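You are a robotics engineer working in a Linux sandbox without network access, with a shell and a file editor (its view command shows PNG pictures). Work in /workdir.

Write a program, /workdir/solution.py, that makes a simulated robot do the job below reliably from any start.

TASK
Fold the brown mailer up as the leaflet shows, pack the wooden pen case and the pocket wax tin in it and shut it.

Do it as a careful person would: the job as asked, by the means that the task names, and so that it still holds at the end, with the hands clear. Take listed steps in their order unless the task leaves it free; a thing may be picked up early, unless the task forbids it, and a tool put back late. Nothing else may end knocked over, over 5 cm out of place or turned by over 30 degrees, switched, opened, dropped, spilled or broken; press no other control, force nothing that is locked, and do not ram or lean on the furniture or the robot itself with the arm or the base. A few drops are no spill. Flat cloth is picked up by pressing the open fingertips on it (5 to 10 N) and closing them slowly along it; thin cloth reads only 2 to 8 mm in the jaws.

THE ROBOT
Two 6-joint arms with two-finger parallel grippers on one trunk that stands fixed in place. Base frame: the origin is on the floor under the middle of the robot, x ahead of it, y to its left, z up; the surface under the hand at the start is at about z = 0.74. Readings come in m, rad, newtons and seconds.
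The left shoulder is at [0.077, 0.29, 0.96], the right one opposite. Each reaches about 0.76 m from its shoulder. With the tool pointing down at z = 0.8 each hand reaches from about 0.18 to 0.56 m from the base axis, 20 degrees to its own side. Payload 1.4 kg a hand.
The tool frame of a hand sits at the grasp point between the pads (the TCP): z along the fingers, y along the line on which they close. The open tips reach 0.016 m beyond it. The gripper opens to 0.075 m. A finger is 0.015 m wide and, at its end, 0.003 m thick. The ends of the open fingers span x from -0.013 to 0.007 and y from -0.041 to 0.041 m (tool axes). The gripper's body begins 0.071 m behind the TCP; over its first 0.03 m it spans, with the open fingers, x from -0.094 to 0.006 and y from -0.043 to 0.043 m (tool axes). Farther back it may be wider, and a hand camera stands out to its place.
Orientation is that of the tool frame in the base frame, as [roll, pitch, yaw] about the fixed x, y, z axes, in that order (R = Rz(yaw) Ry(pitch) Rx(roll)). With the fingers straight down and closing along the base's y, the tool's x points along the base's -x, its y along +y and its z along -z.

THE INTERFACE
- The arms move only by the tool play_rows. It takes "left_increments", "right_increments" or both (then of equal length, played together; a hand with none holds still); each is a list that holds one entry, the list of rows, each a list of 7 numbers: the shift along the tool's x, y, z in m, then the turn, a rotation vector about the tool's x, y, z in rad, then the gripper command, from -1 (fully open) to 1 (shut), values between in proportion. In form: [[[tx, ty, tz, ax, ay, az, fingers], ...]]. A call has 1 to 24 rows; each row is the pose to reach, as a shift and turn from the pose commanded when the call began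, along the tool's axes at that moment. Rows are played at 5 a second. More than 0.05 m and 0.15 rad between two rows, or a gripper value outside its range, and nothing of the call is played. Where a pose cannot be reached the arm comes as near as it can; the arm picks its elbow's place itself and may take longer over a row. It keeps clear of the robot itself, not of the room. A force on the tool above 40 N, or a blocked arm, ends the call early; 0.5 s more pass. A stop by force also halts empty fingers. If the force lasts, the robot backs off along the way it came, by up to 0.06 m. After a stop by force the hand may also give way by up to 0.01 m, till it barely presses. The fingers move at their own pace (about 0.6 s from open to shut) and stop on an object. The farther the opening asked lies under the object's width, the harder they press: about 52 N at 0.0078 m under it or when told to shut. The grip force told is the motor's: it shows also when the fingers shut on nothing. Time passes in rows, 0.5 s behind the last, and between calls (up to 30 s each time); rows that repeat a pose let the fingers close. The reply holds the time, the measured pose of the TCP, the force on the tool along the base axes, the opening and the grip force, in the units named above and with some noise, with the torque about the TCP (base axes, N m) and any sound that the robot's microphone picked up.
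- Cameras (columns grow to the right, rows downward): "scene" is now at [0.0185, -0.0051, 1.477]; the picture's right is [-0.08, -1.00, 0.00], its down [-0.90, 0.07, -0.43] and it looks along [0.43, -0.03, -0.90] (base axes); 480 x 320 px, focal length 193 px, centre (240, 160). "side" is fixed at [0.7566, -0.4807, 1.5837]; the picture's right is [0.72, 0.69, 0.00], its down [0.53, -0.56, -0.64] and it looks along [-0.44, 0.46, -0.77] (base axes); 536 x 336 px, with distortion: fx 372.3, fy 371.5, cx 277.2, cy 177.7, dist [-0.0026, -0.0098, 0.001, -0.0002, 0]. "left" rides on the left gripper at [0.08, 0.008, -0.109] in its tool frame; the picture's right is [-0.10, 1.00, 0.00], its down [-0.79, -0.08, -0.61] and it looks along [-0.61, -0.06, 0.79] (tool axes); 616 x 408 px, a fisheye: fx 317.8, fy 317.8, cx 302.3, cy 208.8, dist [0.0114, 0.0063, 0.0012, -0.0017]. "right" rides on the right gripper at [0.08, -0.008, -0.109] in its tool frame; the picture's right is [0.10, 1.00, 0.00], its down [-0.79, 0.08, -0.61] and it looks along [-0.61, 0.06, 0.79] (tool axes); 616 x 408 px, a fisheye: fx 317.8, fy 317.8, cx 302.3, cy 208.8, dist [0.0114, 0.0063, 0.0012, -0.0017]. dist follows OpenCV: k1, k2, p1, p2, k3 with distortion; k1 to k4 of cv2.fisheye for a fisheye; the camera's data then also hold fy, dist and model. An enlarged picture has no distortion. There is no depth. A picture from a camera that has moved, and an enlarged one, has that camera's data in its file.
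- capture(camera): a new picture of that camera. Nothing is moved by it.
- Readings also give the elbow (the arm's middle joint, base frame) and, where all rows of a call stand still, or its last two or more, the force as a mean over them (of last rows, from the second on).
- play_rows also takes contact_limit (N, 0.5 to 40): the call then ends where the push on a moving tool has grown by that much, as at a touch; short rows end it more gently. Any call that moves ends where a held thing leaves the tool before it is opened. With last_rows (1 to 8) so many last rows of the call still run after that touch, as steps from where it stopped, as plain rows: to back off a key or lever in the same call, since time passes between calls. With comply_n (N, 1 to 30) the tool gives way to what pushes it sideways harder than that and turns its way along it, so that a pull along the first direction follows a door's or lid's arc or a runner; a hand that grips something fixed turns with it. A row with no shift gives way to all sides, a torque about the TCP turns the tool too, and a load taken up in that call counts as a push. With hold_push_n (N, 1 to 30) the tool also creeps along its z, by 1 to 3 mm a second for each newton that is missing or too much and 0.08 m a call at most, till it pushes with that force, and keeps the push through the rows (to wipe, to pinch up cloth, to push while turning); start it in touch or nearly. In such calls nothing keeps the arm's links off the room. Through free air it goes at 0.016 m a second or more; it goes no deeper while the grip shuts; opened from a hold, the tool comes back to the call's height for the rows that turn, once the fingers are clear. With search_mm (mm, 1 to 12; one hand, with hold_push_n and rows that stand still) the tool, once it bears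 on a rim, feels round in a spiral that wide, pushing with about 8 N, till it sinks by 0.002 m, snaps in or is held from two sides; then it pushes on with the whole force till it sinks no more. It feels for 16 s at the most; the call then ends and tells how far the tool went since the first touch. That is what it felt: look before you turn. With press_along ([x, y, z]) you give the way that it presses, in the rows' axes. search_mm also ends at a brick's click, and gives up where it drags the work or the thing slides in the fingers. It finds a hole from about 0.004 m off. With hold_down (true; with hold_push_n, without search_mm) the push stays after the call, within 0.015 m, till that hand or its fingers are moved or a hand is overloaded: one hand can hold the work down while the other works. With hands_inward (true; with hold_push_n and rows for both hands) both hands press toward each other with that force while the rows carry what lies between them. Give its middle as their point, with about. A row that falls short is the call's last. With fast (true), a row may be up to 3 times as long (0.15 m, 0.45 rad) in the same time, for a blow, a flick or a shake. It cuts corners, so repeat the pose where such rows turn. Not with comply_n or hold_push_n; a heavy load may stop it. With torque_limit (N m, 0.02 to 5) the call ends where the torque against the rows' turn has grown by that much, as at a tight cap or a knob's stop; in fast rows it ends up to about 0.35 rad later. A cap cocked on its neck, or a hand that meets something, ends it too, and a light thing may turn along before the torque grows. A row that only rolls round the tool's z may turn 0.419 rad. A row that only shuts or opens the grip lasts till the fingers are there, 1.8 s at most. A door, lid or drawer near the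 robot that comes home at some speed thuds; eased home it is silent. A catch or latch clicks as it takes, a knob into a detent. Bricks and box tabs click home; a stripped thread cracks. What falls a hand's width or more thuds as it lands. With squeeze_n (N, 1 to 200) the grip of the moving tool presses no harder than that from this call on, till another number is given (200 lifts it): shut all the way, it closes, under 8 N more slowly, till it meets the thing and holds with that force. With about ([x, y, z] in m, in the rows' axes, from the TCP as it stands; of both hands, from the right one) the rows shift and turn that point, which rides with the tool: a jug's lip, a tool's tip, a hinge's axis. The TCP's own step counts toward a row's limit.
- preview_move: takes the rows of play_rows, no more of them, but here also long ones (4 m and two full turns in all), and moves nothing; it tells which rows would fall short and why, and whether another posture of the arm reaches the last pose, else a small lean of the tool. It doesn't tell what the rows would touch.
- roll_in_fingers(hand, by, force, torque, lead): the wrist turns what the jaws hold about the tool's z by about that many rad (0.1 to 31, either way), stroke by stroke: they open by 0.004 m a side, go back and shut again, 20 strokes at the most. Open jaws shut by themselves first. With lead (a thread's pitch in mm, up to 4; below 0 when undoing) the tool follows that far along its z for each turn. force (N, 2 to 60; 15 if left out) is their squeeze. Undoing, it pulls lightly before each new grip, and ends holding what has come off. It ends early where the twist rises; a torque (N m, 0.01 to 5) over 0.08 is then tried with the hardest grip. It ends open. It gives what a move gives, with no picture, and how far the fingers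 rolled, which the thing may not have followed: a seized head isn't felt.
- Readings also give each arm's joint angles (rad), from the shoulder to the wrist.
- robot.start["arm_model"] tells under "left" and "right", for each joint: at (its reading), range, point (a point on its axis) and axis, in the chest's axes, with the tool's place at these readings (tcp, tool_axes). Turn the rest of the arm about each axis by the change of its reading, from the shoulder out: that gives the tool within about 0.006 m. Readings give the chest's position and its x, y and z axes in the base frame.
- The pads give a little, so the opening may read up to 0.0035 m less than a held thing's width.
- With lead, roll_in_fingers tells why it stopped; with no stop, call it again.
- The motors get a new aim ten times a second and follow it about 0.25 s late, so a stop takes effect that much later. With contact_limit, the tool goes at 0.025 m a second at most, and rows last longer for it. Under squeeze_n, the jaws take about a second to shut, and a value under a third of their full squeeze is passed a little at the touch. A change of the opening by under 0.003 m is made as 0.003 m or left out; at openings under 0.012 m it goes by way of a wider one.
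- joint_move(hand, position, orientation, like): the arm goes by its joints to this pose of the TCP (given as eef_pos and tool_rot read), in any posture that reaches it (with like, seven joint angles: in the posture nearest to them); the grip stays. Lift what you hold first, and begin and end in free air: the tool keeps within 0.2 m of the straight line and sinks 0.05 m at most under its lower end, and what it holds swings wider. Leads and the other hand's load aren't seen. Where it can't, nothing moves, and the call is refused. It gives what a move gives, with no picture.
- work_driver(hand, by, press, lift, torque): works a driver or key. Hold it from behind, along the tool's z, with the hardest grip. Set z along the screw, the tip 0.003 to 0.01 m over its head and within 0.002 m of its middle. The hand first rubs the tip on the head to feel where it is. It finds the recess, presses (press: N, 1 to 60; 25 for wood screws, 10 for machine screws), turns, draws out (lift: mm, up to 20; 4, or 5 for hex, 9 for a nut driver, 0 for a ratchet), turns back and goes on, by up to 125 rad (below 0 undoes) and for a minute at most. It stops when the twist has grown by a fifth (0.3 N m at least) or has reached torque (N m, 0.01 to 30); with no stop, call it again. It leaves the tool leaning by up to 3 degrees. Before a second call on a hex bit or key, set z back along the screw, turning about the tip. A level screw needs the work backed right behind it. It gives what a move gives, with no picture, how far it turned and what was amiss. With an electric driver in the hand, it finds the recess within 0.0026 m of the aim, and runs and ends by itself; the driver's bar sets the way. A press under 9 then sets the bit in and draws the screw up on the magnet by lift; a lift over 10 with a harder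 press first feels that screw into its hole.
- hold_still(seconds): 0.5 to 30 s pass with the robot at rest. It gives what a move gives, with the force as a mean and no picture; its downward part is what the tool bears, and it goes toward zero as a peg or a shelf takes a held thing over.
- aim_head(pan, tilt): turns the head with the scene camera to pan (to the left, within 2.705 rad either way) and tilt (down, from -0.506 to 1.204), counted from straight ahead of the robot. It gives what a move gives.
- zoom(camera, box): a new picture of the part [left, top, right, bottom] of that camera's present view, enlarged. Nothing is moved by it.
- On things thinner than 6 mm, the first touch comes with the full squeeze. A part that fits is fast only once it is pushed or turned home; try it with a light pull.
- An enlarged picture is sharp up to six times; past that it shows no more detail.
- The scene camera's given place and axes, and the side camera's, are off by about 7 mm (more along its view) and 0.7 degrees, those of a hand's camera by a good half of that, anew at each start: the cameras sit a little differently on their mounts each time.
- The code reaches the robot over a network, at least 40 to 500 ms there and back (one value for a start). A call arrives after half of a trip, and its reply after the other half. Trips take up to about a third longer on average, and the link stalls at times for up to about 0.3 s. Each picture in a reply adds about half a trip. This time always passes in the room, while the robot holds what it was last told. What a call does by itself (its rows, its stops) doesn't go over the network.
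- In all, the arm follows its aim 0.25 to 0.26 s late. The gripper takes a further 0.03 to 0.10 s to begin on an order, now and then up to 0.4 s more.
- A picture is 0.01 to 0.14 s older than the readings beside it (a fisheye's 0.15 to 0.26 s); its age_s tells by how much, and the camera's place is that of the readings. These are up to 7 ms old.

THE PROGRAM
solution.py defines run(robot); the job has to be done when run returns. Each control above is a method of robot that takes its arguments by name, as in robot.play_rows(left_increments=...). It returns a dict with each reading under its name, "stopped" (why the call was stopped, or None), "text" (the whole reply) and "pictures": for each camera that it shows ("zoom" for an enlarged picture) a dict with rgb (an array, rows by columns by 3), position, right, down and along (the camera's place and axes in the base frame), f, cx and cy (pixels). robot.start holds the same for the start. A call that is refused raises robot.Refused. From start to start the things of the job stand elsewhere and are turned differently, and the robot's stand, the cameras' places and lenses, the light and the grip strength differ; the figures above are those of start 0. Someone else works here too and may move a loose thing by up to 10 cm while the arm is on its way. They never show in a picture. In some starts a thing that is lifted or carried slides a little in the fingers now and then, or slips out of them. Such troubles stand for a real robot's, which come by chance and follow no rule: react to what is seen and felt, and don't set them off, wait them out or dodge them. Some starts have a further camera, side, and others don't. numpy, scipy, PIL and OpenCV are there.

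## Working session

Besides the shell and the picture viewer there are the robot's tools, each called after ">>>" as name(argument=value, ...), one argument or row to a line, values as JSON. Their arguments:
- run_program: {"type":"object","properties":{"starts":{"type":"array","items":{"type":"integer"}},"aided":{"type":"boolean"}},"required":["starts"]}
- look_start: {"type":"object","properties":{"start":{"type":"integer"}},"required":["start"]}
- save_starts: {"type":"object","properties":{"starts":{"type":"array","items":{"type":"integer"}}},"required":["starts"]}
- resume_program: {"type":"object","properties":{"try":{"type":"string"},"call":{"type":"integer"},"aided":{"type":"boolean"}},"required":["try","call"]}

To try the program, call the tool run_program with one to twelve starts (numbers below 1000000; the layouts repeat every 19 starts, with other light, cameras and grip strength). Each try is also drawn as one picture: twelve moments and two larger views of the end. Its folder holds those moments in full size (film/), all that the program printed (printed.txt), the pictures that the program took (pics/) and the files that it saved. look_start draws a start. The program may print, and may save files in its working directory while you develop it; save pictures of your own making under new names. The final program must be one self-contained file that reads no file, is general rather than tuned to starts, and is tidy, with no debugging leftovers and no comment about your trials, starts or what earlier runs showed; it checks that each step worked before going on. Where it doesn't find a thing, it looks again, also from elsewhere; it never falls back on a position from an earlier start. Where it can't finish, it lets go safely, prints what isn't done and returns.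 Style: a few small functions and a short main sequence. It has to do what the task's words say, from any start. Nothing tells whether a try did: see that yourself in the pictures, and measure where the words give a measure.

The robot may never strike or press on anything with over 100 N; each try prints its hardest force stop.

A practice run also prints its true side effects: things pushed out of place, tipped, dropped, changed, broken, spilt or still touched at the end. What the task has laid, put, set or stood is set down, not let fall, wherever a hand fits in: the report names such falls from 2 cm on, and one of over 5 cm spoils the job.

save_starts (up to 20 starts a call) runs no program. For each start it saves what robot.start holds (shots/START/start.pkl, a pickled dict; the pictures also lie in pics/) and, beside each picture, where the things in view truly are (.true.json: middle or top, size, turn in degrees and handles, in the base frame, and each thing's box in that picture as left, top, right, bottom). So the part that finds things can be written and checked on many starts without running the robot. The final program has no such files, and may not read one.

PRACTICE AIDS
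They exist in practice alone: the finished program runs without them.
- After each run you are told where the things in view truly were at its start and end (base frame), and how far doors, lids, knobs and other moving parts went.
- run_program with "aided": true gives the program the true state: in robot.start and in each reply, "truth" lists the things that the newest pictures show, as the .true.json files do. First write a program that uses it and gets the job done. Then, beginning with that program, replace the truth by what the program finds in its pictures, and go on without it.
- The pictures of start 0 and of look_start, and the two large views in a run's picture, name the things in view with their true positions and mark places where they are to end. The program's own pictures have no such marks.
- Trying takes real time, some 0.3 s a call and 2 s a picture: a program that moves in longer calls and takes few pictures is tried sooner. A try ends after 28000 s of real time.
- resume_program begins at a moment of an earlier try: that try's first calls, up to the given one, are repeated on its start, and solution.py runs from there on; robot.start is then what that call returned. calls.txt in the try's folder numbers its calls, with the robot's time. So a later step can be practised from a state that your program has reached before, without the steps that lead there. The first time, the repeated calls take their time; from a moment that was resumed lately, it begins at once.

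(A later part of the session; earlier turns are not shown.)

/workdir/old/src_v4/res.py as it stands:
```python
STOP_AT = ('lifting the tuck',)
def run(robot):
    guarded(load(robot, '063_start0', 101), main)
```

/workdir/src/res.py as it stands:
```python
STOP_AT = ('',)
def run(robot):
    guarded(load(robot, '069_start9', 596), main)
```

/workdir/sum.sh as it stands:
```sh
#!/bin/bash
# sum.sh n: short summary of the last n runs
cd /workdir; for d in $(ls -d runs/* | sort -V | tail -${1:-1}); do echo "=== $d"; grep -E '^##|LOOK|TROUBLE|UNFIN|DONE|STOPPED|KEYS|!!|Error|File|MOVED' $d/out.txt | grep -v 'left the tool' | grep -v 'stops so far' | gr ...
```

>>> run_program(
  starts=[0,1,3,4,7,10],
  aided=true,
)

```text
start 0: the program ran to its end; ended at 315 s after 236 calls; force stops 0; side effects: none; picture: runs/077_start0/film.png
truly, at the start (base frame, m): brown mailer middle [0.368, -0.059, 0.741], turned 118.0 degrees; wooden pen case middle [0.342, -0.305, 0.749], turned 48.0 degrees; brown mailer inside top [0.365, -0.061, 0.743], turned 118.0 degrees; pocket wax tin middle [0.373, 0.333, 0.749], turned -54.0 degrees; brown mailer right inner wall middle [0.274, 0.116, 0.741], turned to 0.0 degrees (shut 90.0, open 0.0); brown mailer right wall top middle [0.289, 0.087, 0.741], turned to 0.0 degrees (shut 90.0, open 0.0); brown mailer back wall middle [0.291, -0.101, 0.741], turned to -0.0 degrees (shut 90.0, open 0.0); brown mailer right outer wall middle [0.306, 0.057, 0.741], turned to -0.0 degrees (shut 90.0, open 0.0); brown mailer right front ear middle [0.386, 0.091, 0.741], turned to -0.0 degrees (shut 90.0, open 0.0); brown mailer left back ear middle [0.351, -0.208, 0.741], turned to 0.0 degrees (shut 90.0, open 0.0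); brown mailer lid middle [0.215, -0.142, 0.741], turned to -0.0 degrees (shut 90.0, open 0.0); brown mailer left lid wing middle [0.268, -0.241, 0.741], turned to 0.0 degrees (shut 90.0, open 0.0); brown mailer right back ear middle [0.233, 0.008, 0.741], turned to 0.0 degrees (shut 90.0, open 0.0); brown mailer left outer wall middle [0.431, -0.174, 0.741], turned to -0.0 degrees (shut 90.0, open 0.0); brown mailer left wall top middle [0.447, -0.204, 0.741], turned to 0.0 degrees (shut 90.0, open 0.0); brown mailer right lid wing middle [0.161, -0.044, 0.741], turned to 0.0 degrees (shut 90.0, open 0.0)
truly, at the end (base frame, m): brown mailer middle [0.349, 0.056, 0.742], turned 171.0 degrees; wooden pen case middle [0.424, -0.442, 0.749], turned 0.0 degrees; brown mailer inside top [0.349, 0.052, 0.743], turned 171.0 degrees; pocket wax tin middle [0.434, 0.435, 0.749], turned -2.0 degrees; brown mailer tuck flap middle [0.31, -0.198, 0.742], turned to 0.0 degrees (shut 90.0, open 0.0); brown mailer right front ear middle [0.241, 0.16, 0.742], turned to 0.0 degrees (shut 90.0, open 0.0); brown mailer front wall middle [0.362, 0.143, 0.742], turned to -0.0 degrees (shut 90.0, open 0.0); brown mailer lid middle [0.323, -0.116, 0.741], turned to -0.0 degrees (shut 90.0, open 0.0); brown mailer right lid wing middle [0.212, -0.1, 0.742], turned to 0.0 degrees (shut 90.0, open 0.0); brown mailer left lid wing middle [0.434, -0.134, 0.742], turned to 0.0 degrees (shut 90.0, open 0.0); brown mailer right outer wall middle [0.219, 0.076, 0.742], turned to 0.0 degrees (shut 90.0, open 0.0); brown mailer right wall top middle [0.186, 0.081, 0.742], turned to -0.0 degrees (shut 90.0, open 0.0); brown mailer right inner wall middle [0.153, 0.086, 0.742], turned to -0.0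 degrees (shut 90.0, open 0.0); brown mailer left front ear middle [0.484, 0.123, 0.742], turned to 0.0 degrees (shut 90.0, open 0.0)
truly, parts that move: brown mailer right inner wall turns from 90 (shut) to 0 (open) degrees: 0 at the start, 0 to 0 on the way, -0 at the end; brown mailer right wall top turns from 90 (shut) to 0 (open) degrees: 0 at the start, 0 to 0 on the way, -0 at the end; brown mailer back wall turns from 90 (shut) to 0 (open) degrees: -0 at the start, -0 to -0 on the way, 0 at the end; brown mailer right outer wall turns from 90 (shut) to 0 (open) degrees: -0 at the start, -0 to -0 on the way, 0 at the end; brown mailer right front ear turns from 90 (shut) to 0 (open) degrees: -0 at the start, -0 to -0 on the way, 0 at the end; brown mailer left back ear turns from 90 (shut) to 0 (open) degrees: 0 at the start, 0 to 0 on the way, 0 at the end; brown mailer lid turns from 90 (shut) to 0 (open) degrees: -0 at the start, -0.1 to -0 on the way, -0 at the end; brown mailer left lid wing turns from 90 (shut) to 0 (open) degrees: 0 at the start, 0 to 0 on the way, 0 at the end

start 1: the program ran to its end; ended at 1241 s after 678 calls; force stops 1, the hardest at 44 N; side effects: none; picture: runs/077_start1/film.png
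truly, at the start (base frame, m): brown mailer middle [0.46, -0.001, 0.741], turned -90.0 degrees; wooden pen case middle [0.541, -0.45, 0.749], turned -139.0 degrees; brown mailer inside top [0.464, -0.001, 0.743], turned -90.0 degrees; pocket wax tin middle [0.59, 0.239, 0.749], turned 50.0 degrees; brown mailer left inner wall middle [0.46, 0.197, 0.741], turned to 0.0 degrees (shut 90.0, open 0.0); brown mailer left wall top middle [0.46, 0.164, 0.741], turned to 0.0 degrees (shut 90.0, open 0.0); brown mailer left front ear middle [0.373, 0.121, 0.741], turned to -0.0 degrees (shut 90.0, open 0.0); brown mailer right inner wall middle [0.46, -0.2, 0.741], turned to 0.0 degrees (shut 90.0, open 0.0); brown mailer left outer wall middle [0.46, 0.13, 0.741], turned to -0.0 degrees (shut 90.0, open 0.0)
truly, at the end (base frame, m): brown mailer middle [0.376, 0.008, 0.741], turned -93.0 degrees; wooden pen case middle [0.405, 0.01, 0.752], turned -92.0 degrees; brown mailer inside top [0.38, 0.008, 0.743], turned -93.0 degrees; pocket wax tin middle [0.354, 0.007, 0.752], turned 55.0 degrees; brown mailer right wall top middle [0.371, -0.09, 0.803], turned to 88.8 degrees (shut 90.0, open 0.0); brown mailer left wall top middle [0.381, 0.105, 0.802], turned to 92.6 degrees (shut 90.0, open 0.0); brown mailer left front ear middle [0.349, 0.107, 0.771], turned to 89.5 degrees (shut 90.0, open 0.0); brown mailer right front ear middle [0.339, -0.088, 0.771], turned to 89.5 degrees (shut 90.0, open 0.0); brown mailer right outer wall middle [0.371, -0.093, 0.772], turned to 89.5 degrees (shut 90.0, open 0.0); brown mailer left outer wall middle [0.381, 0.109, 0.772], turned to 89.6 degrees (shut 90.0, open 0.0); brown mailer right inner wall middle [0.371, -0.086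, 0.773], turned to 90.5 degrees (shut 90.0, open 0.0); brown mailer left inner wall middle [0.381, 0.102, 0.772], turned to 86.8 degrees (shut 90.0, open 0.0); brown mailer left lid wing middle [0.381, 0.093, 0.778], turned to 100.5 degrees (shut 90.0, open 0.0); brown mailer right lid wing middle [0.373, -0.078, 0.778], turned to 100.4 degrees (shut 90.0, open 0.0); brown mailer right back ear middle [0.403, -0.091, 0.77], turned to 89.5 degrees (shut 90.0, open 0.0); brown mailer left back ear middle [0.412, 0.104, 0.77], turned to 89.5 degrees (shut 90.0, open 0.0)
truly, parts that move: brown mailer left inner wall turns from 90 (shut) to 0 (open) degrees: 0 at the start, 0 to 111.6 on the way, 86.8 at the end; brown mailer left wall top turns from 90 (shut) to 0 (open) degrees: 0 at the start, 0 to 95 on the way, 92.6 at the end; brown mailer left front ear turns from 90 (shut) to 0 (open) degrees: -0 at the start, -29.7 to 148.3 on the way, 89.5 at the end; brown mailer right inner wall turns from 90 (shut) to 0 (open) degrees: 0 at the start, -0.2 to 107.7 on the way, 90.5 at the end; brown mailer left outer wall turns from 90 (shut) to 0 (open) degrees: -0 at the start, -0 to 90.4 on the way, 89.6 at the end; brown mailer right front ear turns from 90 (shut) to 0 (open) degrees: -0 at the start, -29.7 to 153.6 on the way, 89.5 at the end; brown mailer right wall top turns from 90 (shut) to 0 (open) degrees: 0 at the start, -0.5 to 99.3 on the way, 88.8 at the end; brown mailer right outer wall turns from 90 (shut) to 0 (open) degrees: -0 at the start, -1.2 to 90.4 on the way, 89.5 at the end

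start 3: the program ran to its end; ended at 1309 s after 677 calls; force stops 0; side effects: none; picture: runs/077_start3/film.png
truly, at the start (base frame, m): brown mailer middle [0.28, 0.019, 0.741], turned -116.0 degrees; wooden pen case middle [0.442, -0.284, 0.749], turned 14.0 degrees; brown mailer inside top [0.284, 0.017, 0.743], turned -116.0 degrees; pocket wax tin middle [0.26, 0.337, 0.749], turned -70.0 degrees; brown mailer left inner wall middle [0.366, 0.198, 0.741], turned to 0.0 degrees (shut 90.0, open 0.0); brown mailer left wall top middle [0.352, 0.168, 0.741], turned to 0.0 degrees (shut 90.0, open 0.0); brown mailer right back ear middle [0.304, -0.129, 0.741], turned to 0.0 degrees (shut 90.0, open 0.0); brown mailer left outer wall middle [0.337, 0.138, 0.741], turned to -0.0 degrees (shut 90.0, open 0.0); brown mailer right lid wing middle [0.389, -0.158, 0.741], turned to 0.0 degrees (shut 90.0, open 0.0); brown mailer left front ear middle [0.255, 0.168, 0.741], turned to -0.0 degrees (shut 90.0, open 0.0); brown mailer back wall middle [0.359, -0.019, 0.741], turned to -0.0 degrees (shut 90.0, open 0.0); brown mailer right outer wall middle [0.223, -0.099, 0.741], turned to -0.0 degrees (shut 90.0, open 0.0); brown mailer right wall top middle [0.208, -0.13, 0.741], turned to 0.0 degrees (shut 90.0, open 0.0); brown mailer left back ear middle [0.411, 0.092, 0.741], turned to 0.0 degrees (shut 90.0, open 0.0); brown mailer lid middle [0.437, -0.057, 0.741], turned to -0.0 degrees (shut 90.0, open 0.0); brown mailer right inner wall middle [0.193, -0.16, 0.741], turned to 0.0 degrees (shut 90.0, open 0.0)
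truly, at the end (base frame, m): brown mailer middle [0.389, 0.018, 0.741], turned -90.0 degrees; wooden pen case middle [0.43, -0.43, 0.749], turned 2.0 degrees; brown mailer inside top [0.393, 0.018, 0.743], turned -90.0 degrees; pocket wax tin middle [0.415, 0.446, 0.749], turned -163.0 degrees; brown mailer right inner wall middle [0.388, -0.18, 0.742], turned to -0.1 degrees (shut 90.0, open 0.0); brown mailer left wall top middle [0.39, 0.157, 0.793], turned to 31.1 degrees (shut 90.0, open 0.0); brown mailer left inner wall middle [0.39, 0.131, 0.81], turned to 70.6 degrees (shut 90.0, open 0.0); brown mailer right wall top middle [0.389, -0.147, 0.742], turned to 0.0 degrees (shut 90.0, open 0.0); brown mailer left outer wall middle [0.39, 0.138, 0.766], turned to 52.1 degrees (shut 90.0, open 0.0); brown mailer left front ear middle [0.356, 0.117, 0.772], turned to 87.3 degrees (shut 90.0, open 0.0); brown mailer left lid wing middle [0.471, 0.13, 0.857], turned to 1.4 degrees (shut 90.0, open 0.0); brown mailer right outer wall middle [0.389, -0.113, 0.742], turned to 0.1 degrees (shut 90.0, open 0.0); brown mailer right lid wing middle [0.47, -0.094, 0.856], turned to 0.0 degrees (shut 90.0, open 0.0); brown mailer right front ear middle [0.355, -0.081, 0.772], turned to 84.3 degrees (shut 90.0, open 0.0); brown mailer left back ear middle [0.426, 0.118, 0.774], turned to 85.1 degrees (shut 90.0, open 0.0); brown mailer right back ear middle [0.425, -0.08, 0.774], turned to 87.4 degrees (shut 90.0, open 0.0)
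truly, parts that move: brown mailer left inner wall turns from 90 (shut) to 0 (open) degrees: 0 at the start, 0 to 120.3 on the way, 70.6 at the end; brown mailer left wall top turns from 90 (shut) to 0 (open) degrees: 0 at the start, -0.1 to 83.9 on the way, 31.1 at the end; brown mailer right back ear turns from 90 (shut) to 0 (open) degrees: 0 at the start, -17.1 to 151.5 on the way, 87.4 at the end; brown mailer left outer wall turns from 90 (shut) to 0 (open) degrees: -0 at the start, -0 to 90.4 on the way, 52.1 at the end; brown mailer right lid wing turns from 90 (shut) to 0 (open) degrees: 0 at the start, 0 to 0 on the way, 0 at the end; brown mailer left front ear turns from 90 (shut) to 0 (open) degrees: -0 at the start, -27.9 to 150.7 on the way, 87.3 at the end; brown mailer back wall turns from 90 (shut) to 0 (open) degrees: -0 at the start, -0 to 142.2 on the way, 81.7 at the end; brown mailer right outer wall turns from 90 (shut) to 0 (open) degrees: -0 at the start, -0 to 7.4 on the way, 0.1 at the end

start 4: the program ran to its end; ended at 182 s after 113 calls; force stops 0; side effects: none; picture: runs/077_start4/film.png
truly, at the start (base frame, m): brown mailer middle [0.319, -0.026, 0.741], turned -118.0 degrees; wooden pen case middle [0.489, -0.323, 0.749], turned 89.0 degrees; brown mailer inside top [0.323, -0.028, 0.743], turned -118.0 degrees; pocket wax tin middle [0.215, 0.151, 0.749], turned 122.0 degrees; brown mailer left front ear middle [0.3, 0.123, 0.741], turned to -0.0 degrees (shut 90.0, open 0.0); brown mailer left outer wall middle [0.381, 0.09, 0.741], turned to -0.0 degrees (shut 90.0, open 0.0); brown mailer left wall top middle [0.397, 0.12, 0.741], turned to 0.0 degrees (shut 90.0, open 0.0); brown mailer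 front wall middle [0.242, 0.016, 0.741], turned to 0.0 degrees (shut 90.0, open 0.0); brown mailer left inner wall middle [0.413, 0.149, 0.741], turned to 0.0 degrees (shut 90.0, open 0.0); brown mailer left back ear middle [0.453, 0.042, 0.741], turned to 0.0 degrees (shut 90.0, open 0.0); brown mailer back wall middle [0.397, -0.067, 0.741], turned to -0.0 degrees (shut 90.0, open 0.0); brown mailer right front ear middle [0.185, -0.093, 0.741], turned to -0.0 degrees (shut 90.0, open 0.0); brown mailer left lid wing middle [0.526, -0.01, 0.741], turned to 0.0 degrees (shut 90.0, open 0.0); brown mailer right outer wall middle [0.257, -0.142, 0.741], turned to -0.0 degrees (shut 90.0, open 0.0); brown mailer lid middle [0.473, -0.108, 0.741], turned to -0.0 degrees (shut 90.0, open 0.0); brown mailer right back ear middle [0.338, -0.175, 0.741], turned to 0.0 degrees (shut 90.0, open 0.0)
truly, at the end (base frame, m): brown mailer middle [0.319, -0.026, 0.741], turned -118.0 degrees; wooden pen case middle [0.427, -0.426, 0.749], turned -179.0 degrees; brown mailer inside top [0.323, -0.028, 0.743], turned -118.0 degrees; pocket wax tin middle [0.215, 0.151, 0.749], turned 122.0 degrees; brown mailer right inner wall middle [0.225, -0.201, 0.741], turned to 0.0 degrees (shut 90.0, open 0.0); brown mailer right wall top middle [0.241, -0.172, 0.741], turned to 0.0 degrees (shut 90.0, open 0.0); brown mailer right back ear middle [0.338, -0.175, 0.741], turned to 0.0 degrees (shut 90.0, open 0.0); brown mailer right lid wing middle [0.421, -0.207, 0.741], turned to 0.0 degrees (shut 90.0, open 0.0); brown mailer right outer wall middle [0.257, -0.142, 0.741], turned to -0.0 degrees (shut 90.0, open 0.0); brown mailer left front ear middle [0.3, 0.123, 0.741], turned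 to -0.0 degrees (shut 90.0, open 0.0); brown mailer left inner wall middle [0.413, 0.149, 0.741], turned to 0.0 degrees (shut 90.0, open 0.0); brown mailer right front ear middle [0.185, -0.093, 0.741], turned to -0.0 degrees (shut 90.0, open 0.0); brown mailer left wall top middle [0.397, 0.12, 0.741], turned to 0.0 degrees (shut 90.0, open 0.0); brown mailer left outer wall middle [0.381, 0.09, 0.741], turned to -0.0 degrees (shut 90.0, open 0.0); brown mailer lid middle [0.473, -0.108, 0.741], turned to -0.0 degrees (shut 90.0, open 0.0); brown mailer back wall middle [0.397, -0.067, 0.741], turned to -0.0 degrees (shut 90.0, open 0.0)
truly, parts that move: brown mailer left front ear turns from 90 (shut) to 0 (open) degrees: -0 at the start, -0 to -0 on the way, -0 at the end; brown mailer left outer wall turns from 90 (shut) to 0 (open) degrees: -0 at the start, -0 to -0 on the way, -0 at the end; brown mailer left wall top turns from 90 (shut) to 0 (open) degrees: 0 at the start, 0 to 0 on the way, 0 at the end; brown mailer front wall turns from 90 (shut) to 0 (open) degrees: 0 at the start, 0 to 0 on the way, 0 at the end; brown mailer left inner wall turns from 90 (shut) to 0 (open) degrees: 0 at the start, 0 to 0 on the way, 0 at the end; brown mailer left back ear turns from 90 (shut) to 0 (open) degrees: 0 at the start, 0 to 0 on the way, 0 at the end; brown mailer back wall turns from 90 (shut) to 0 (open) degrees: -0 at the start, -0 to -0 on the way, -0 at the end; brown mailer right front ear turns from 90 (shut) to 0 (open) degrees: -0 at the start, -0 to -0 on the way, -0 at the end

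start 7: the program ran to its end; ended at 1340 s after 746 calls; force stops 0; side effects: none; picture: runs/077_start7/film.png
truly, at the start (base frame, m): brown mailer middle [0.389, 0.054, 0.741], turned -110.0 degrees; wooden pen case middle [0.513, -0.333, 0.749], turned 112.0 degrees; brown mailer inside top [0.393, 0.053, 0.743], turned -110.0 degrees; pocket wax tin middle [0.412, 0.376, 0.749], turned 33.0 degrees; brown mailer left front ear middle [0.349, 0.199, 0.741], turned to -0.0 degrees (shut 90.0, open 0.0); brown mailer front wall middle [0.307, 0.083, 0.741], turned to 0.0 degrees (shut 90.0, open 0.0); brown mailer left outer wall middle [0.433, 0.178, 0.741], turned to -0.0 degrees (shut 90.0, open 0.0); brown mailer left wall top middle [0.444, 0.21, 0.741], turned to 0.0 degrees (shut 90.0, open 0.0); brown mailer left inner wall middle [0.456, 0.241, 0.741], turned to 0.0 degrees (shut 90.0, open 0.0); brown mailer right front ear middle [0.267, -0.033, 0.741], turned to -0.0 degrees (shut 90.0, open 0.0); brown mailer left back ear middle [0.512, 0.141, 0.741], turned to 0.0 degrees (shut 90.0, open 0.0); brown mailer back wall middle [0.472, 0.025, 0.741], turned to -0.0 degrees (shut 90.0, open 0.0); brown mailer right outer wall middle [0.345, -0.07, 0.741], turned to -0.0 degrees (shut 90.0, open 0.0); brown mailer right wall top middle [0.334, -0.102, 0.741], turned to 0.0 degrees (shut 90.0, open 0.0); brown mailer right back ear middle [0.43, -0.091, 0.741], turned to 0.0 degrees (shut 90.0, open 0.0); brown mailer right inner wall middle [0.323, -0.133, 0.741], turned to 0.0 degrees (shut 90.0, open 0.0)
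truly, at the end (base frame, m): brown mailer middle [0.382, 0.017, 0.741], turned -86.0 degrees; wooden pen case middle [0.413, 0.016, 0.752], turned -84.0 degrees; brown mailer inside top [0.386, 0.017, 0.743], turned -86.0 degrees; pocket wax tin middle [0.362, 0.017, 0.752], turned -28.0 degrees; brown mailer left wall top middle [0.374, 0.114, 0.803], turned to 86.3 degrees (shut 90.0, open 0.0); brown mailer left front ear middle [0.342, 0.112, 0.771], turned to 89.5 degrees (shut 90.0, open 0.0); brown mailer left outer wall middle [0.374, 0.118, 0.772], turned to 89.6 degrees (shut 90.0, open 0.0); brown mailer left inner wall middle [0.375, 0.111, 0.773], turned to 93.0 degrees (shut 90.0, open 0.0); brown mailer left lid wing middle [0.376, 0.101, 0.778], turned to 102.9 degrees (shut 90.0, open 0.0); brown mailer right wall top middle [0.389, -0.08, 0.803], turned to 88.0 degrees (shut 90.0, open 0.0); brown mailer left back ear middle [0.406, 0.117, 0.77], turned to 89.5 degrees (shut 90.0, open 0.0); brown mailer right front ear middle [0.357, -0.083, 0.771], turned to 89.5 degrees (shut 90.0, open 0.0); brown mailer right outer wall middle [0.389, -0.084, 0.772], turned to 89.5 degrees (shut 90.0, open 0.0); brown mailer right inner wall middle [0.389, -0.077, 0.773], turned to 91.4 degrees (shut 90.0, open 0.0); brown mailer right lid wing middle [0.389, -0.068, 0.778], turned to 100.5 degrees (shut 90.0, open 0.0)
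truly, parts that move: brown mailer left front ear turns from 90 (shut) to 0 (open) degrees: -0 at the start, -30.9 to 148.2 on the way, 89.5 at the end; brown mailer front wall turns from 90 (shut) to 0 (open) degrees: 0 at the start, 0 to 147.7 on the way, 89.4 at the end; brown mailer left outer wall turns from 90 (shut) to 0 (open) degrees: -0 at the start, -0 to 90.4 on the way, 89.6 at the end; brown mailer left wall top turns from 90 (shut) to 0 (open) degrees: 0 at the start, 0 to 90.8 on the way, 86.3 at the end; brown mailer left inner wall turns from 90 (shut) to 0 (open) degrees: 0 at the start, 0 to 111 on the way, 93 at the end; brown mailer right front ear turns from 90 (shut) to 0 (open) degrees: -0 at the start, -30.9 to 153 on the way, 89.5 at the end; brown mailer left back ear turns from 90 (shut) to 0 (open) degrees: 0 at the start, -18.7 to 148.4 on the way, 89.5 at the end; brown mailer back wall turns from 90 (shut) to 0 (open) degrees: -0 at the start, -0 to 143.2 on the way, 90.9 at the end

start 10: the program ran to its end; ended at 1421 s after 710 calls; force stops 0; side effects: none; picture: runs/077_start10/film.png
truly, at the start (base frame, m): brown mailer middle [0.33, -0.075, 0.741], turned -65.0 degrees; wooden pen case middle [0.548, -0.292, 0.749], turned 152.0 degrees; brown mailer inside top [0.334, -0.073, 0.743], turned -65.0 degrees; pocket wax tin middle [0.385, 0.184, 0.749], turned 154.0 degrees; brown mailer left back ear middle [0.356, 0.073, 0.741], turned to 0.0 degrees (shut 90.0, open 0.0); brown mailer left outer wall middle [0.274, 0.044, 0.741], turned to -0.0 degrees (shut 90.0, open 0.0); brown mailer left wall top middle [0.259, 0.075, 0.741], turned to 0.0 degrees (shut 90.0, open 0.0); brown mailer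 left inner wall middle [0.245, 0.105, 0.741], turned to 0.0 degrees (shut 90.0, open 0.0); brown mailer left lid wing middle [0.44, 0.102, 0.741], turned to 0.0 degrees (shut 90.0, open 0.0); brown mailer left front ear middle [0.199, -0.001, 0.741], turned to -0.0 degrees (shut 90.0, open 0.0); brown mailer back wall middle [0.41, -0.037, 0.741], turned to -0.0 degrees (shut 90.0, open 0.0); brown mailer lid middle [0.488, 0.0, 0.741], turned to -0.0 degrees (shut 90.0, open 0.0); brown mailer front wall middle [0.251, -0.112, 0.741], turned to 0.0 degrees (shut 90.0, open 0.0); brown mailer tuck flap middle [0.562, 0.036, 0.741], turned to -0.0 degrees (shut 90.0, open 0.0); brown mailer right back ear middle [0.461, -0.149, 0.741], turned to 0.0 degrees (shut 90.0, open 0.0); brown mailer right outer wall middle [0.386, -0.194, 0.741], turned to -0.0 degrees (shut 90.0, open 0.0)
truly, at the end (base frame, m): brown mailer middle [0.384, 0.009, 0.741], turned -91.0 degrees; wooden pen case middle [0.417, 0.01, 0.752], turned -88.0 degrees; brown mailer inside top [0.388, 0.009, 0.743], turned -91.0 degrees; pocket wax tin middle [0.372, 0.012, 0.752], turned 79.0 degrees; brown mailer right wall top middle [0.383, -0.089, 0.803], turned to 88.0 degrees (shut 90.0, open 0.0); brown mailer left wall top middle [0.386, 0.107, 0.802], turned to 92.9 degrees (shut 90.0, open 0.0); brown mailer right front ear middle [0.351, -0.088, 0.771], turned to 89.5 degrees (shut 90.0, open 0.0); brown mailer left front ear middle [0.354, 0.107, 0.771], turned to 89.5 degrees (shut 90.0, open 0.0); brown mailer right outer wall middle [0.383, -0.092, 0.772], turned to 89.5 degrees (shut 90.0, open 0.0); brown mailer left outer wall middle [0.386, 0.11, 0.772], turned to 89.6 degrees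 (shut 90.0, open 0.0); brown mailer right inner wall middle [0.383, -0.085, 0.773], turned to 91.3 degrees (shut 90.0, open 0.0); brown mailer left inner wall middle [0.386, 0.103, 0.772], turned to 86.4 degrees (shut 90.0, open 0.0); brown mailer right lid wing middle [0.384, -0.076, 0.778], turned to 100.7 degrees (shut 90.0, open 0.0); brown mailer left lid wing middle [0.386, 0.094, 0.778], turned to 100.8 degrees (shut 90.0, open 0.0); brown mailer left back ear middle [0.417, 0.106, 0.77], turned to 89.5 degrees (shut 90.0, open 0.0)
truly, parts that move: brown mailer left back ear turns from 90 (shut) to 0 (open) degrees: 0 at the start, -25.6 to 145.3 on the way, 89.5 at the end; brown mailer left outer wall turns from 90 (shut) to 0 (open) degrees: -0 at the start, -0 to 90.4 on the way, 89.6 at the end; brown mailer left wall top turns from 90 (shut) to 0 (open) degrees: 0 at the start, -0.2 to 94.8 on the way, 92.9 at the end; brown mailer left inner wall turns from 90 (shut) to 0 (open) degrees: 0 at the start, -0.1 to 111 on the way, 86.4 at the end; brown mailer left lid wing turns from 90 (shut) to 0 (open) degrees: 0 at the start, -0.2 to 172 on the way, 100.8 at the end; brown mailer left front ear turns from 90 (shut) to 0 (open) degrees: -0 at the start, -27.9 to 149.8 on the way, 89.5 at the end; brown mailer back wall turns from 90 (shut) to 0 (open) degrees: -0 at the start, -0 to 145.2 on the way, 90.9 at the end; brown mailer lid turns from 90 (shut) to 0 (open) degrees: -0 at the start, -40.2 to 91.5 on the way, 91.5 at the end
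```

```bash
cd /workdir; ./sum.sh 6 | sed -E 's/ ->box[-+][0-9],[-+][0-9],[-+][0-3]//g'
```

```text
=== runs/077_start0
 setting the pen case aside @45 setting the tin aside @76 moving @96 ->box+17,+37,-23 moving @114 ->box+35,+33,-26 moving @132 ->box+30,+27,-21 moving @150 ->box+24,+23,-17 moving @166 ->box+22,+21,-16 moving @184 ->box+20,+20,-14 moving @200 ->box+12,+18,-10 moving @218 ->box+7,+11,-8 UNFINISHED moving the mailer into reach 

=== runs/077_start1
 setting the tin aside @51 moving @743 moving @92 ->box-34,+21,+21 moving @110 ->box-8,+4,+5 lifting the tuck @127 lifting the front wall @148 front wall @166 back wall @197 210 STOPPED row 7 (left hand): 44 N ->front=71 back~46 lid=1 box+2,-10,-3 back wall @219 moving @246 ->front=86 box+2,+3,+1 moving @260 ->front~86 box-1,+5,+0 left ears @272 right ears @303 left side wall @335 left side wall @350 382 !! left hand out of reach, (row 1: the arm can't take that pose from this posture; short by 0.0 m and 0.052 rad) TROUBLE a pose was out of reach left side wall @391 click, click right side wall @405 right side wall @418 click, click ->lt=93 box+1,+4,-1 right side wall @451 packing the pen case @468 ->lid~-13 tuck~18 box+3,+3,+2 making room for the tin @501 packing the tin @520 tuck @549 568 !! right hand out of reach, (row 1: the arm can't take that pose from this posture; short by 0.0 m and 0.052 rad) TROUBLE a pose was out of reach left wing @575 601 !! right hand out of reach, (row 1: the arm can't take that pose from this posture; short by 0.0 m and 0.07 rad) TROUBLE a pose was out of reach moving @610 right wing @623 shutting the lid @657 ->box-0,-8,-4 DONE 

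=== runs/077_start3
 setting the pen case aside @47 setting the tin aside @74 moving @104 ->box+36,+13,+17 moving @123 ->box+5,+5,+5 lifting the tuck @138 lifting the front wall @156 front wall @177 back wall @208 moving @237 ->front=86 box-0,+3,+0 moving @251 ->front~86 box-4,+3,+1 left ears @263 right ears @291 left side wall @317 left side wall @333 left side wall @349 ->back~82 lbe=85 li=64 lfe=87 lt=45 lo=52 box-2,-1,-0 moving @391 ->front~87 box-2,+3,-0 left side wall @404 ->lo=52 box-3,+0,-0 left side wall @446 left side wall @488 ->tuck~17 box-8,+1,-1 moving @530 left side wall @542 left side wall @582 moving @624 ->back~79 front~87 box-1,+0,-0 left side wall @637 UNFINISHED the left side wall 

=== runs/077_start4
 setting the pen case aside @47 setting the tin aside @77 78 !! left hand out of reach, (row 14: the arm would meet the robot's body; short by 0.005 m and 0.0 rad) TROUBLE a pose was out of reach setting the tin aside @86 87 !! left hand out of reach, (row 14: the arm would meet the robot's body; short by 0.006 m and 0.0 rad) TROUBLE a pose was out of reach setting the tin aside @95 96 !! left hand out of reach, (row 14: the arm would meet the robot's body; short by 0.006 m and 0.0 rad) TROUBLE a pose was out of reach setting the tin aside @104 105 !! left hand out of reach, (row 14: the arm would meet the robot's body; short by 0.007 m and 0.0 rad) TROUBLE a pose was out of reach UNFINISHED setting the tin aside 

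=== runs/077_start7
 setting the pen case aside @45 setting the tin aside @79 moving @1025 moving @120 ->box-4,+4,+6 moving @138 ->box+2,+4,+4 lifting the tuck @156 lifting the tuck @177 lifting the front wall @195 front wall @213 back wall @240 moving @271 ->front=86 box+2,+0,+0 moving @285 ->front~86 box-4,+2,+0 left ears @297 right ears @325 left side wall @354 left side wall @370 left side wall @414 click, click right side wall @428 right side wall @444 right side wall @479 click, click packing the pen case @496 511 KEYS {'the right forearm leant on something, up to 4 N': ''} ->lid~-14 tuck~18 box+3,+4,+2 making room for the tin @526 ->box-3,+12,-2 packing the tin @547 tuck @580 ->rt=88 box-1,+2,-1 moving @608 left wing @621 ->lid~-22 box-5,+2,-0 left wing @657 right wing @680 690 !! right hand out of reach, (row 20: the arm would meet the other arm; short by 0.003 m and 0.052 rad) TROUBLE a pose was out of reach ->rw=46 lid~-19 box-5,-11,+4 right wing @699 shutting the lid @723 DONE 

=== runs/077_start10
 setting the pen case aside @47 MOVED (np.float64(100.44899203078147), np.float64(0.9999999999999863)) setting the tin aside @78 moving @101 ->box-21,+6,-23 moving @120 ->box-6,+2,-7 moving @137 lifting the tuck @154 lifting the front wall @175 front wall @196 back wall @226 moving @255 ->front=86 box-3,+3,-0 moving @271 278 !! right hand out of reach, (row 1: the arm can't take that pose from this posture; short by 0.0 m and 0.052 rad) TROUBLE a pose was out of reach ->front~86 back~77 box-10,+9,-23 left ears @285 right ears @315 left side wall @347 left side wall @363 396 !! left hand out of reach, (row 1: the arm can't take that pose from this posture; short by 0.0 m and 0.052 rad) TROUBLE a pose was out of reach ->li=106 box-1,+0,+0 left side wall @405 click, click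 right side wall @418 right side wall @434 ->lt=93 box+1,+5,+2 right side wall @473 click, click packing the pen case @490 503 KEYS {'the right forearm leant on something, up to 5 N': ''} ->lid~-14 tuck~17 box+0,+0,+0 making room for the tin @518 packing the tin @539 tuck @575 ->rt=88 box-4,+3,-1 left wing @606 moving @640 right wing @653 shutting the lid @688 DONE 
```

```bash
cd /workdir; ls; ls src; wc -l src/*.py; cat mk.sh res.sh seg.sh sum.sh
```

```text
__pycache__
chk.py
dev.py
extra.txt
fake.py
last.sh
mk.sh
mont.py
my
old
pics
pics.sh
res.sh
runs
seg.sh
shots
solution.py
src
start0
sub.py
sum.sh
t1.py
t2.py
t3.py
t4.py
t5.py
t6.py
t7.py
aid.py
box.py
calib.py
cam.py
dbg.py
e10.py
e11.py
e12.py
e13.py
e5.py
e6.py
e7.py
e8.py
e9.py
flat.py
fold.py
geo.py
go.py
kin.py
lid.py
main.py
pack.py
res.py
rig.py
   59 src/aid.py
   47 src/box.py
   50 src/calib.py
   28 src/cam.py
  118 src/dbg.py
   21 src/e10.py
   36 src/e11.py
   18 src/e12.py
   20 src/e13.py
   31 src/e5.py
   21 src/e6.py
   13 src/e7.py
   28 src/e8.py
   23 src/e9.py
   95 src/flat.py
  420 src/fold.py
   76 src/geo.py
   36 src/go.py
   57 src/kin.py
  124 src/lid.py
   95 src/main.py
  104 src/pack.py
    3 src/res.py
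  151 src/rig.py
 1674 total
#!/bin/bash
cd /workdir/src; out=/workdir/solution.py; : > $out
for f in geo kin cam box flat rig calib fold $(cat ../extra.txt 2>/dev/null) "$@"; do cat $f.py >> $out; printf '\n\n' >> $out; done
python3 -m py_compile $out
#!/bin/bash
# res.sh 060_start2 87 ['stop step'] [extra files]: build a solution that resumes there
cd /workdir; printf "STOP_AT = ('$3',)\ndef run(robot):\n    guarded(load(robot, '$1', $2), main)\n" > src/res.py; ./mk.sh dbg ${AID:-aid} go $4 res
#!/bin/bash
# seg.sh RUN from to: lines of out.txt between two stage calls
cd /workdir; awk -v a=$2 -v b=${3:-99999} '/^##/{c=$(NF-1)+0; on=(c>=a && c<b)} on' runs/$1/out.txt | sed -E 's/ \(the readings.*//; s/; the commanded.*//; s/stopped in //; s/the force on the tool passed its limit at//' | grep -v 'stops so far' | grep -v '^TROUBLE row' | cut -c1-150
#!/bin/bash
# sum.sh n: short summary of the last n runs
cd /workdir; for d in $(ls -d runs/* | sort -V | tail -${1:-1}); do echo "=== $d"; grep -E '^##|LOOK|TROUBLE|UNFIN|DONE|STOPPED|KEYS|!!|Error|File|MOVED' $d/out.txt | grep -v 'left the tool' | grep -v 'stops so far' | grep -v 'TROUBLE stopped' | sed -E 's/ \(the readings.*//; s/; the commanded.*//; s/stopped in //; s/the force on the tool passed its limit at//; s/approached as far.*: row [0-9]+ //; s/->box.[0-2],.[0-2],.[01]$//' | sed -E 's/ t=[0-9]+//; s/## (the )?//; s/ call / @/; s/^[0-9]+ LOOK */ ->/; s/[0-9]+ !! heard: //' | tr '\n' ' ' | sed 's/  */ /g' | cut -c1-2600; echo; done
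```

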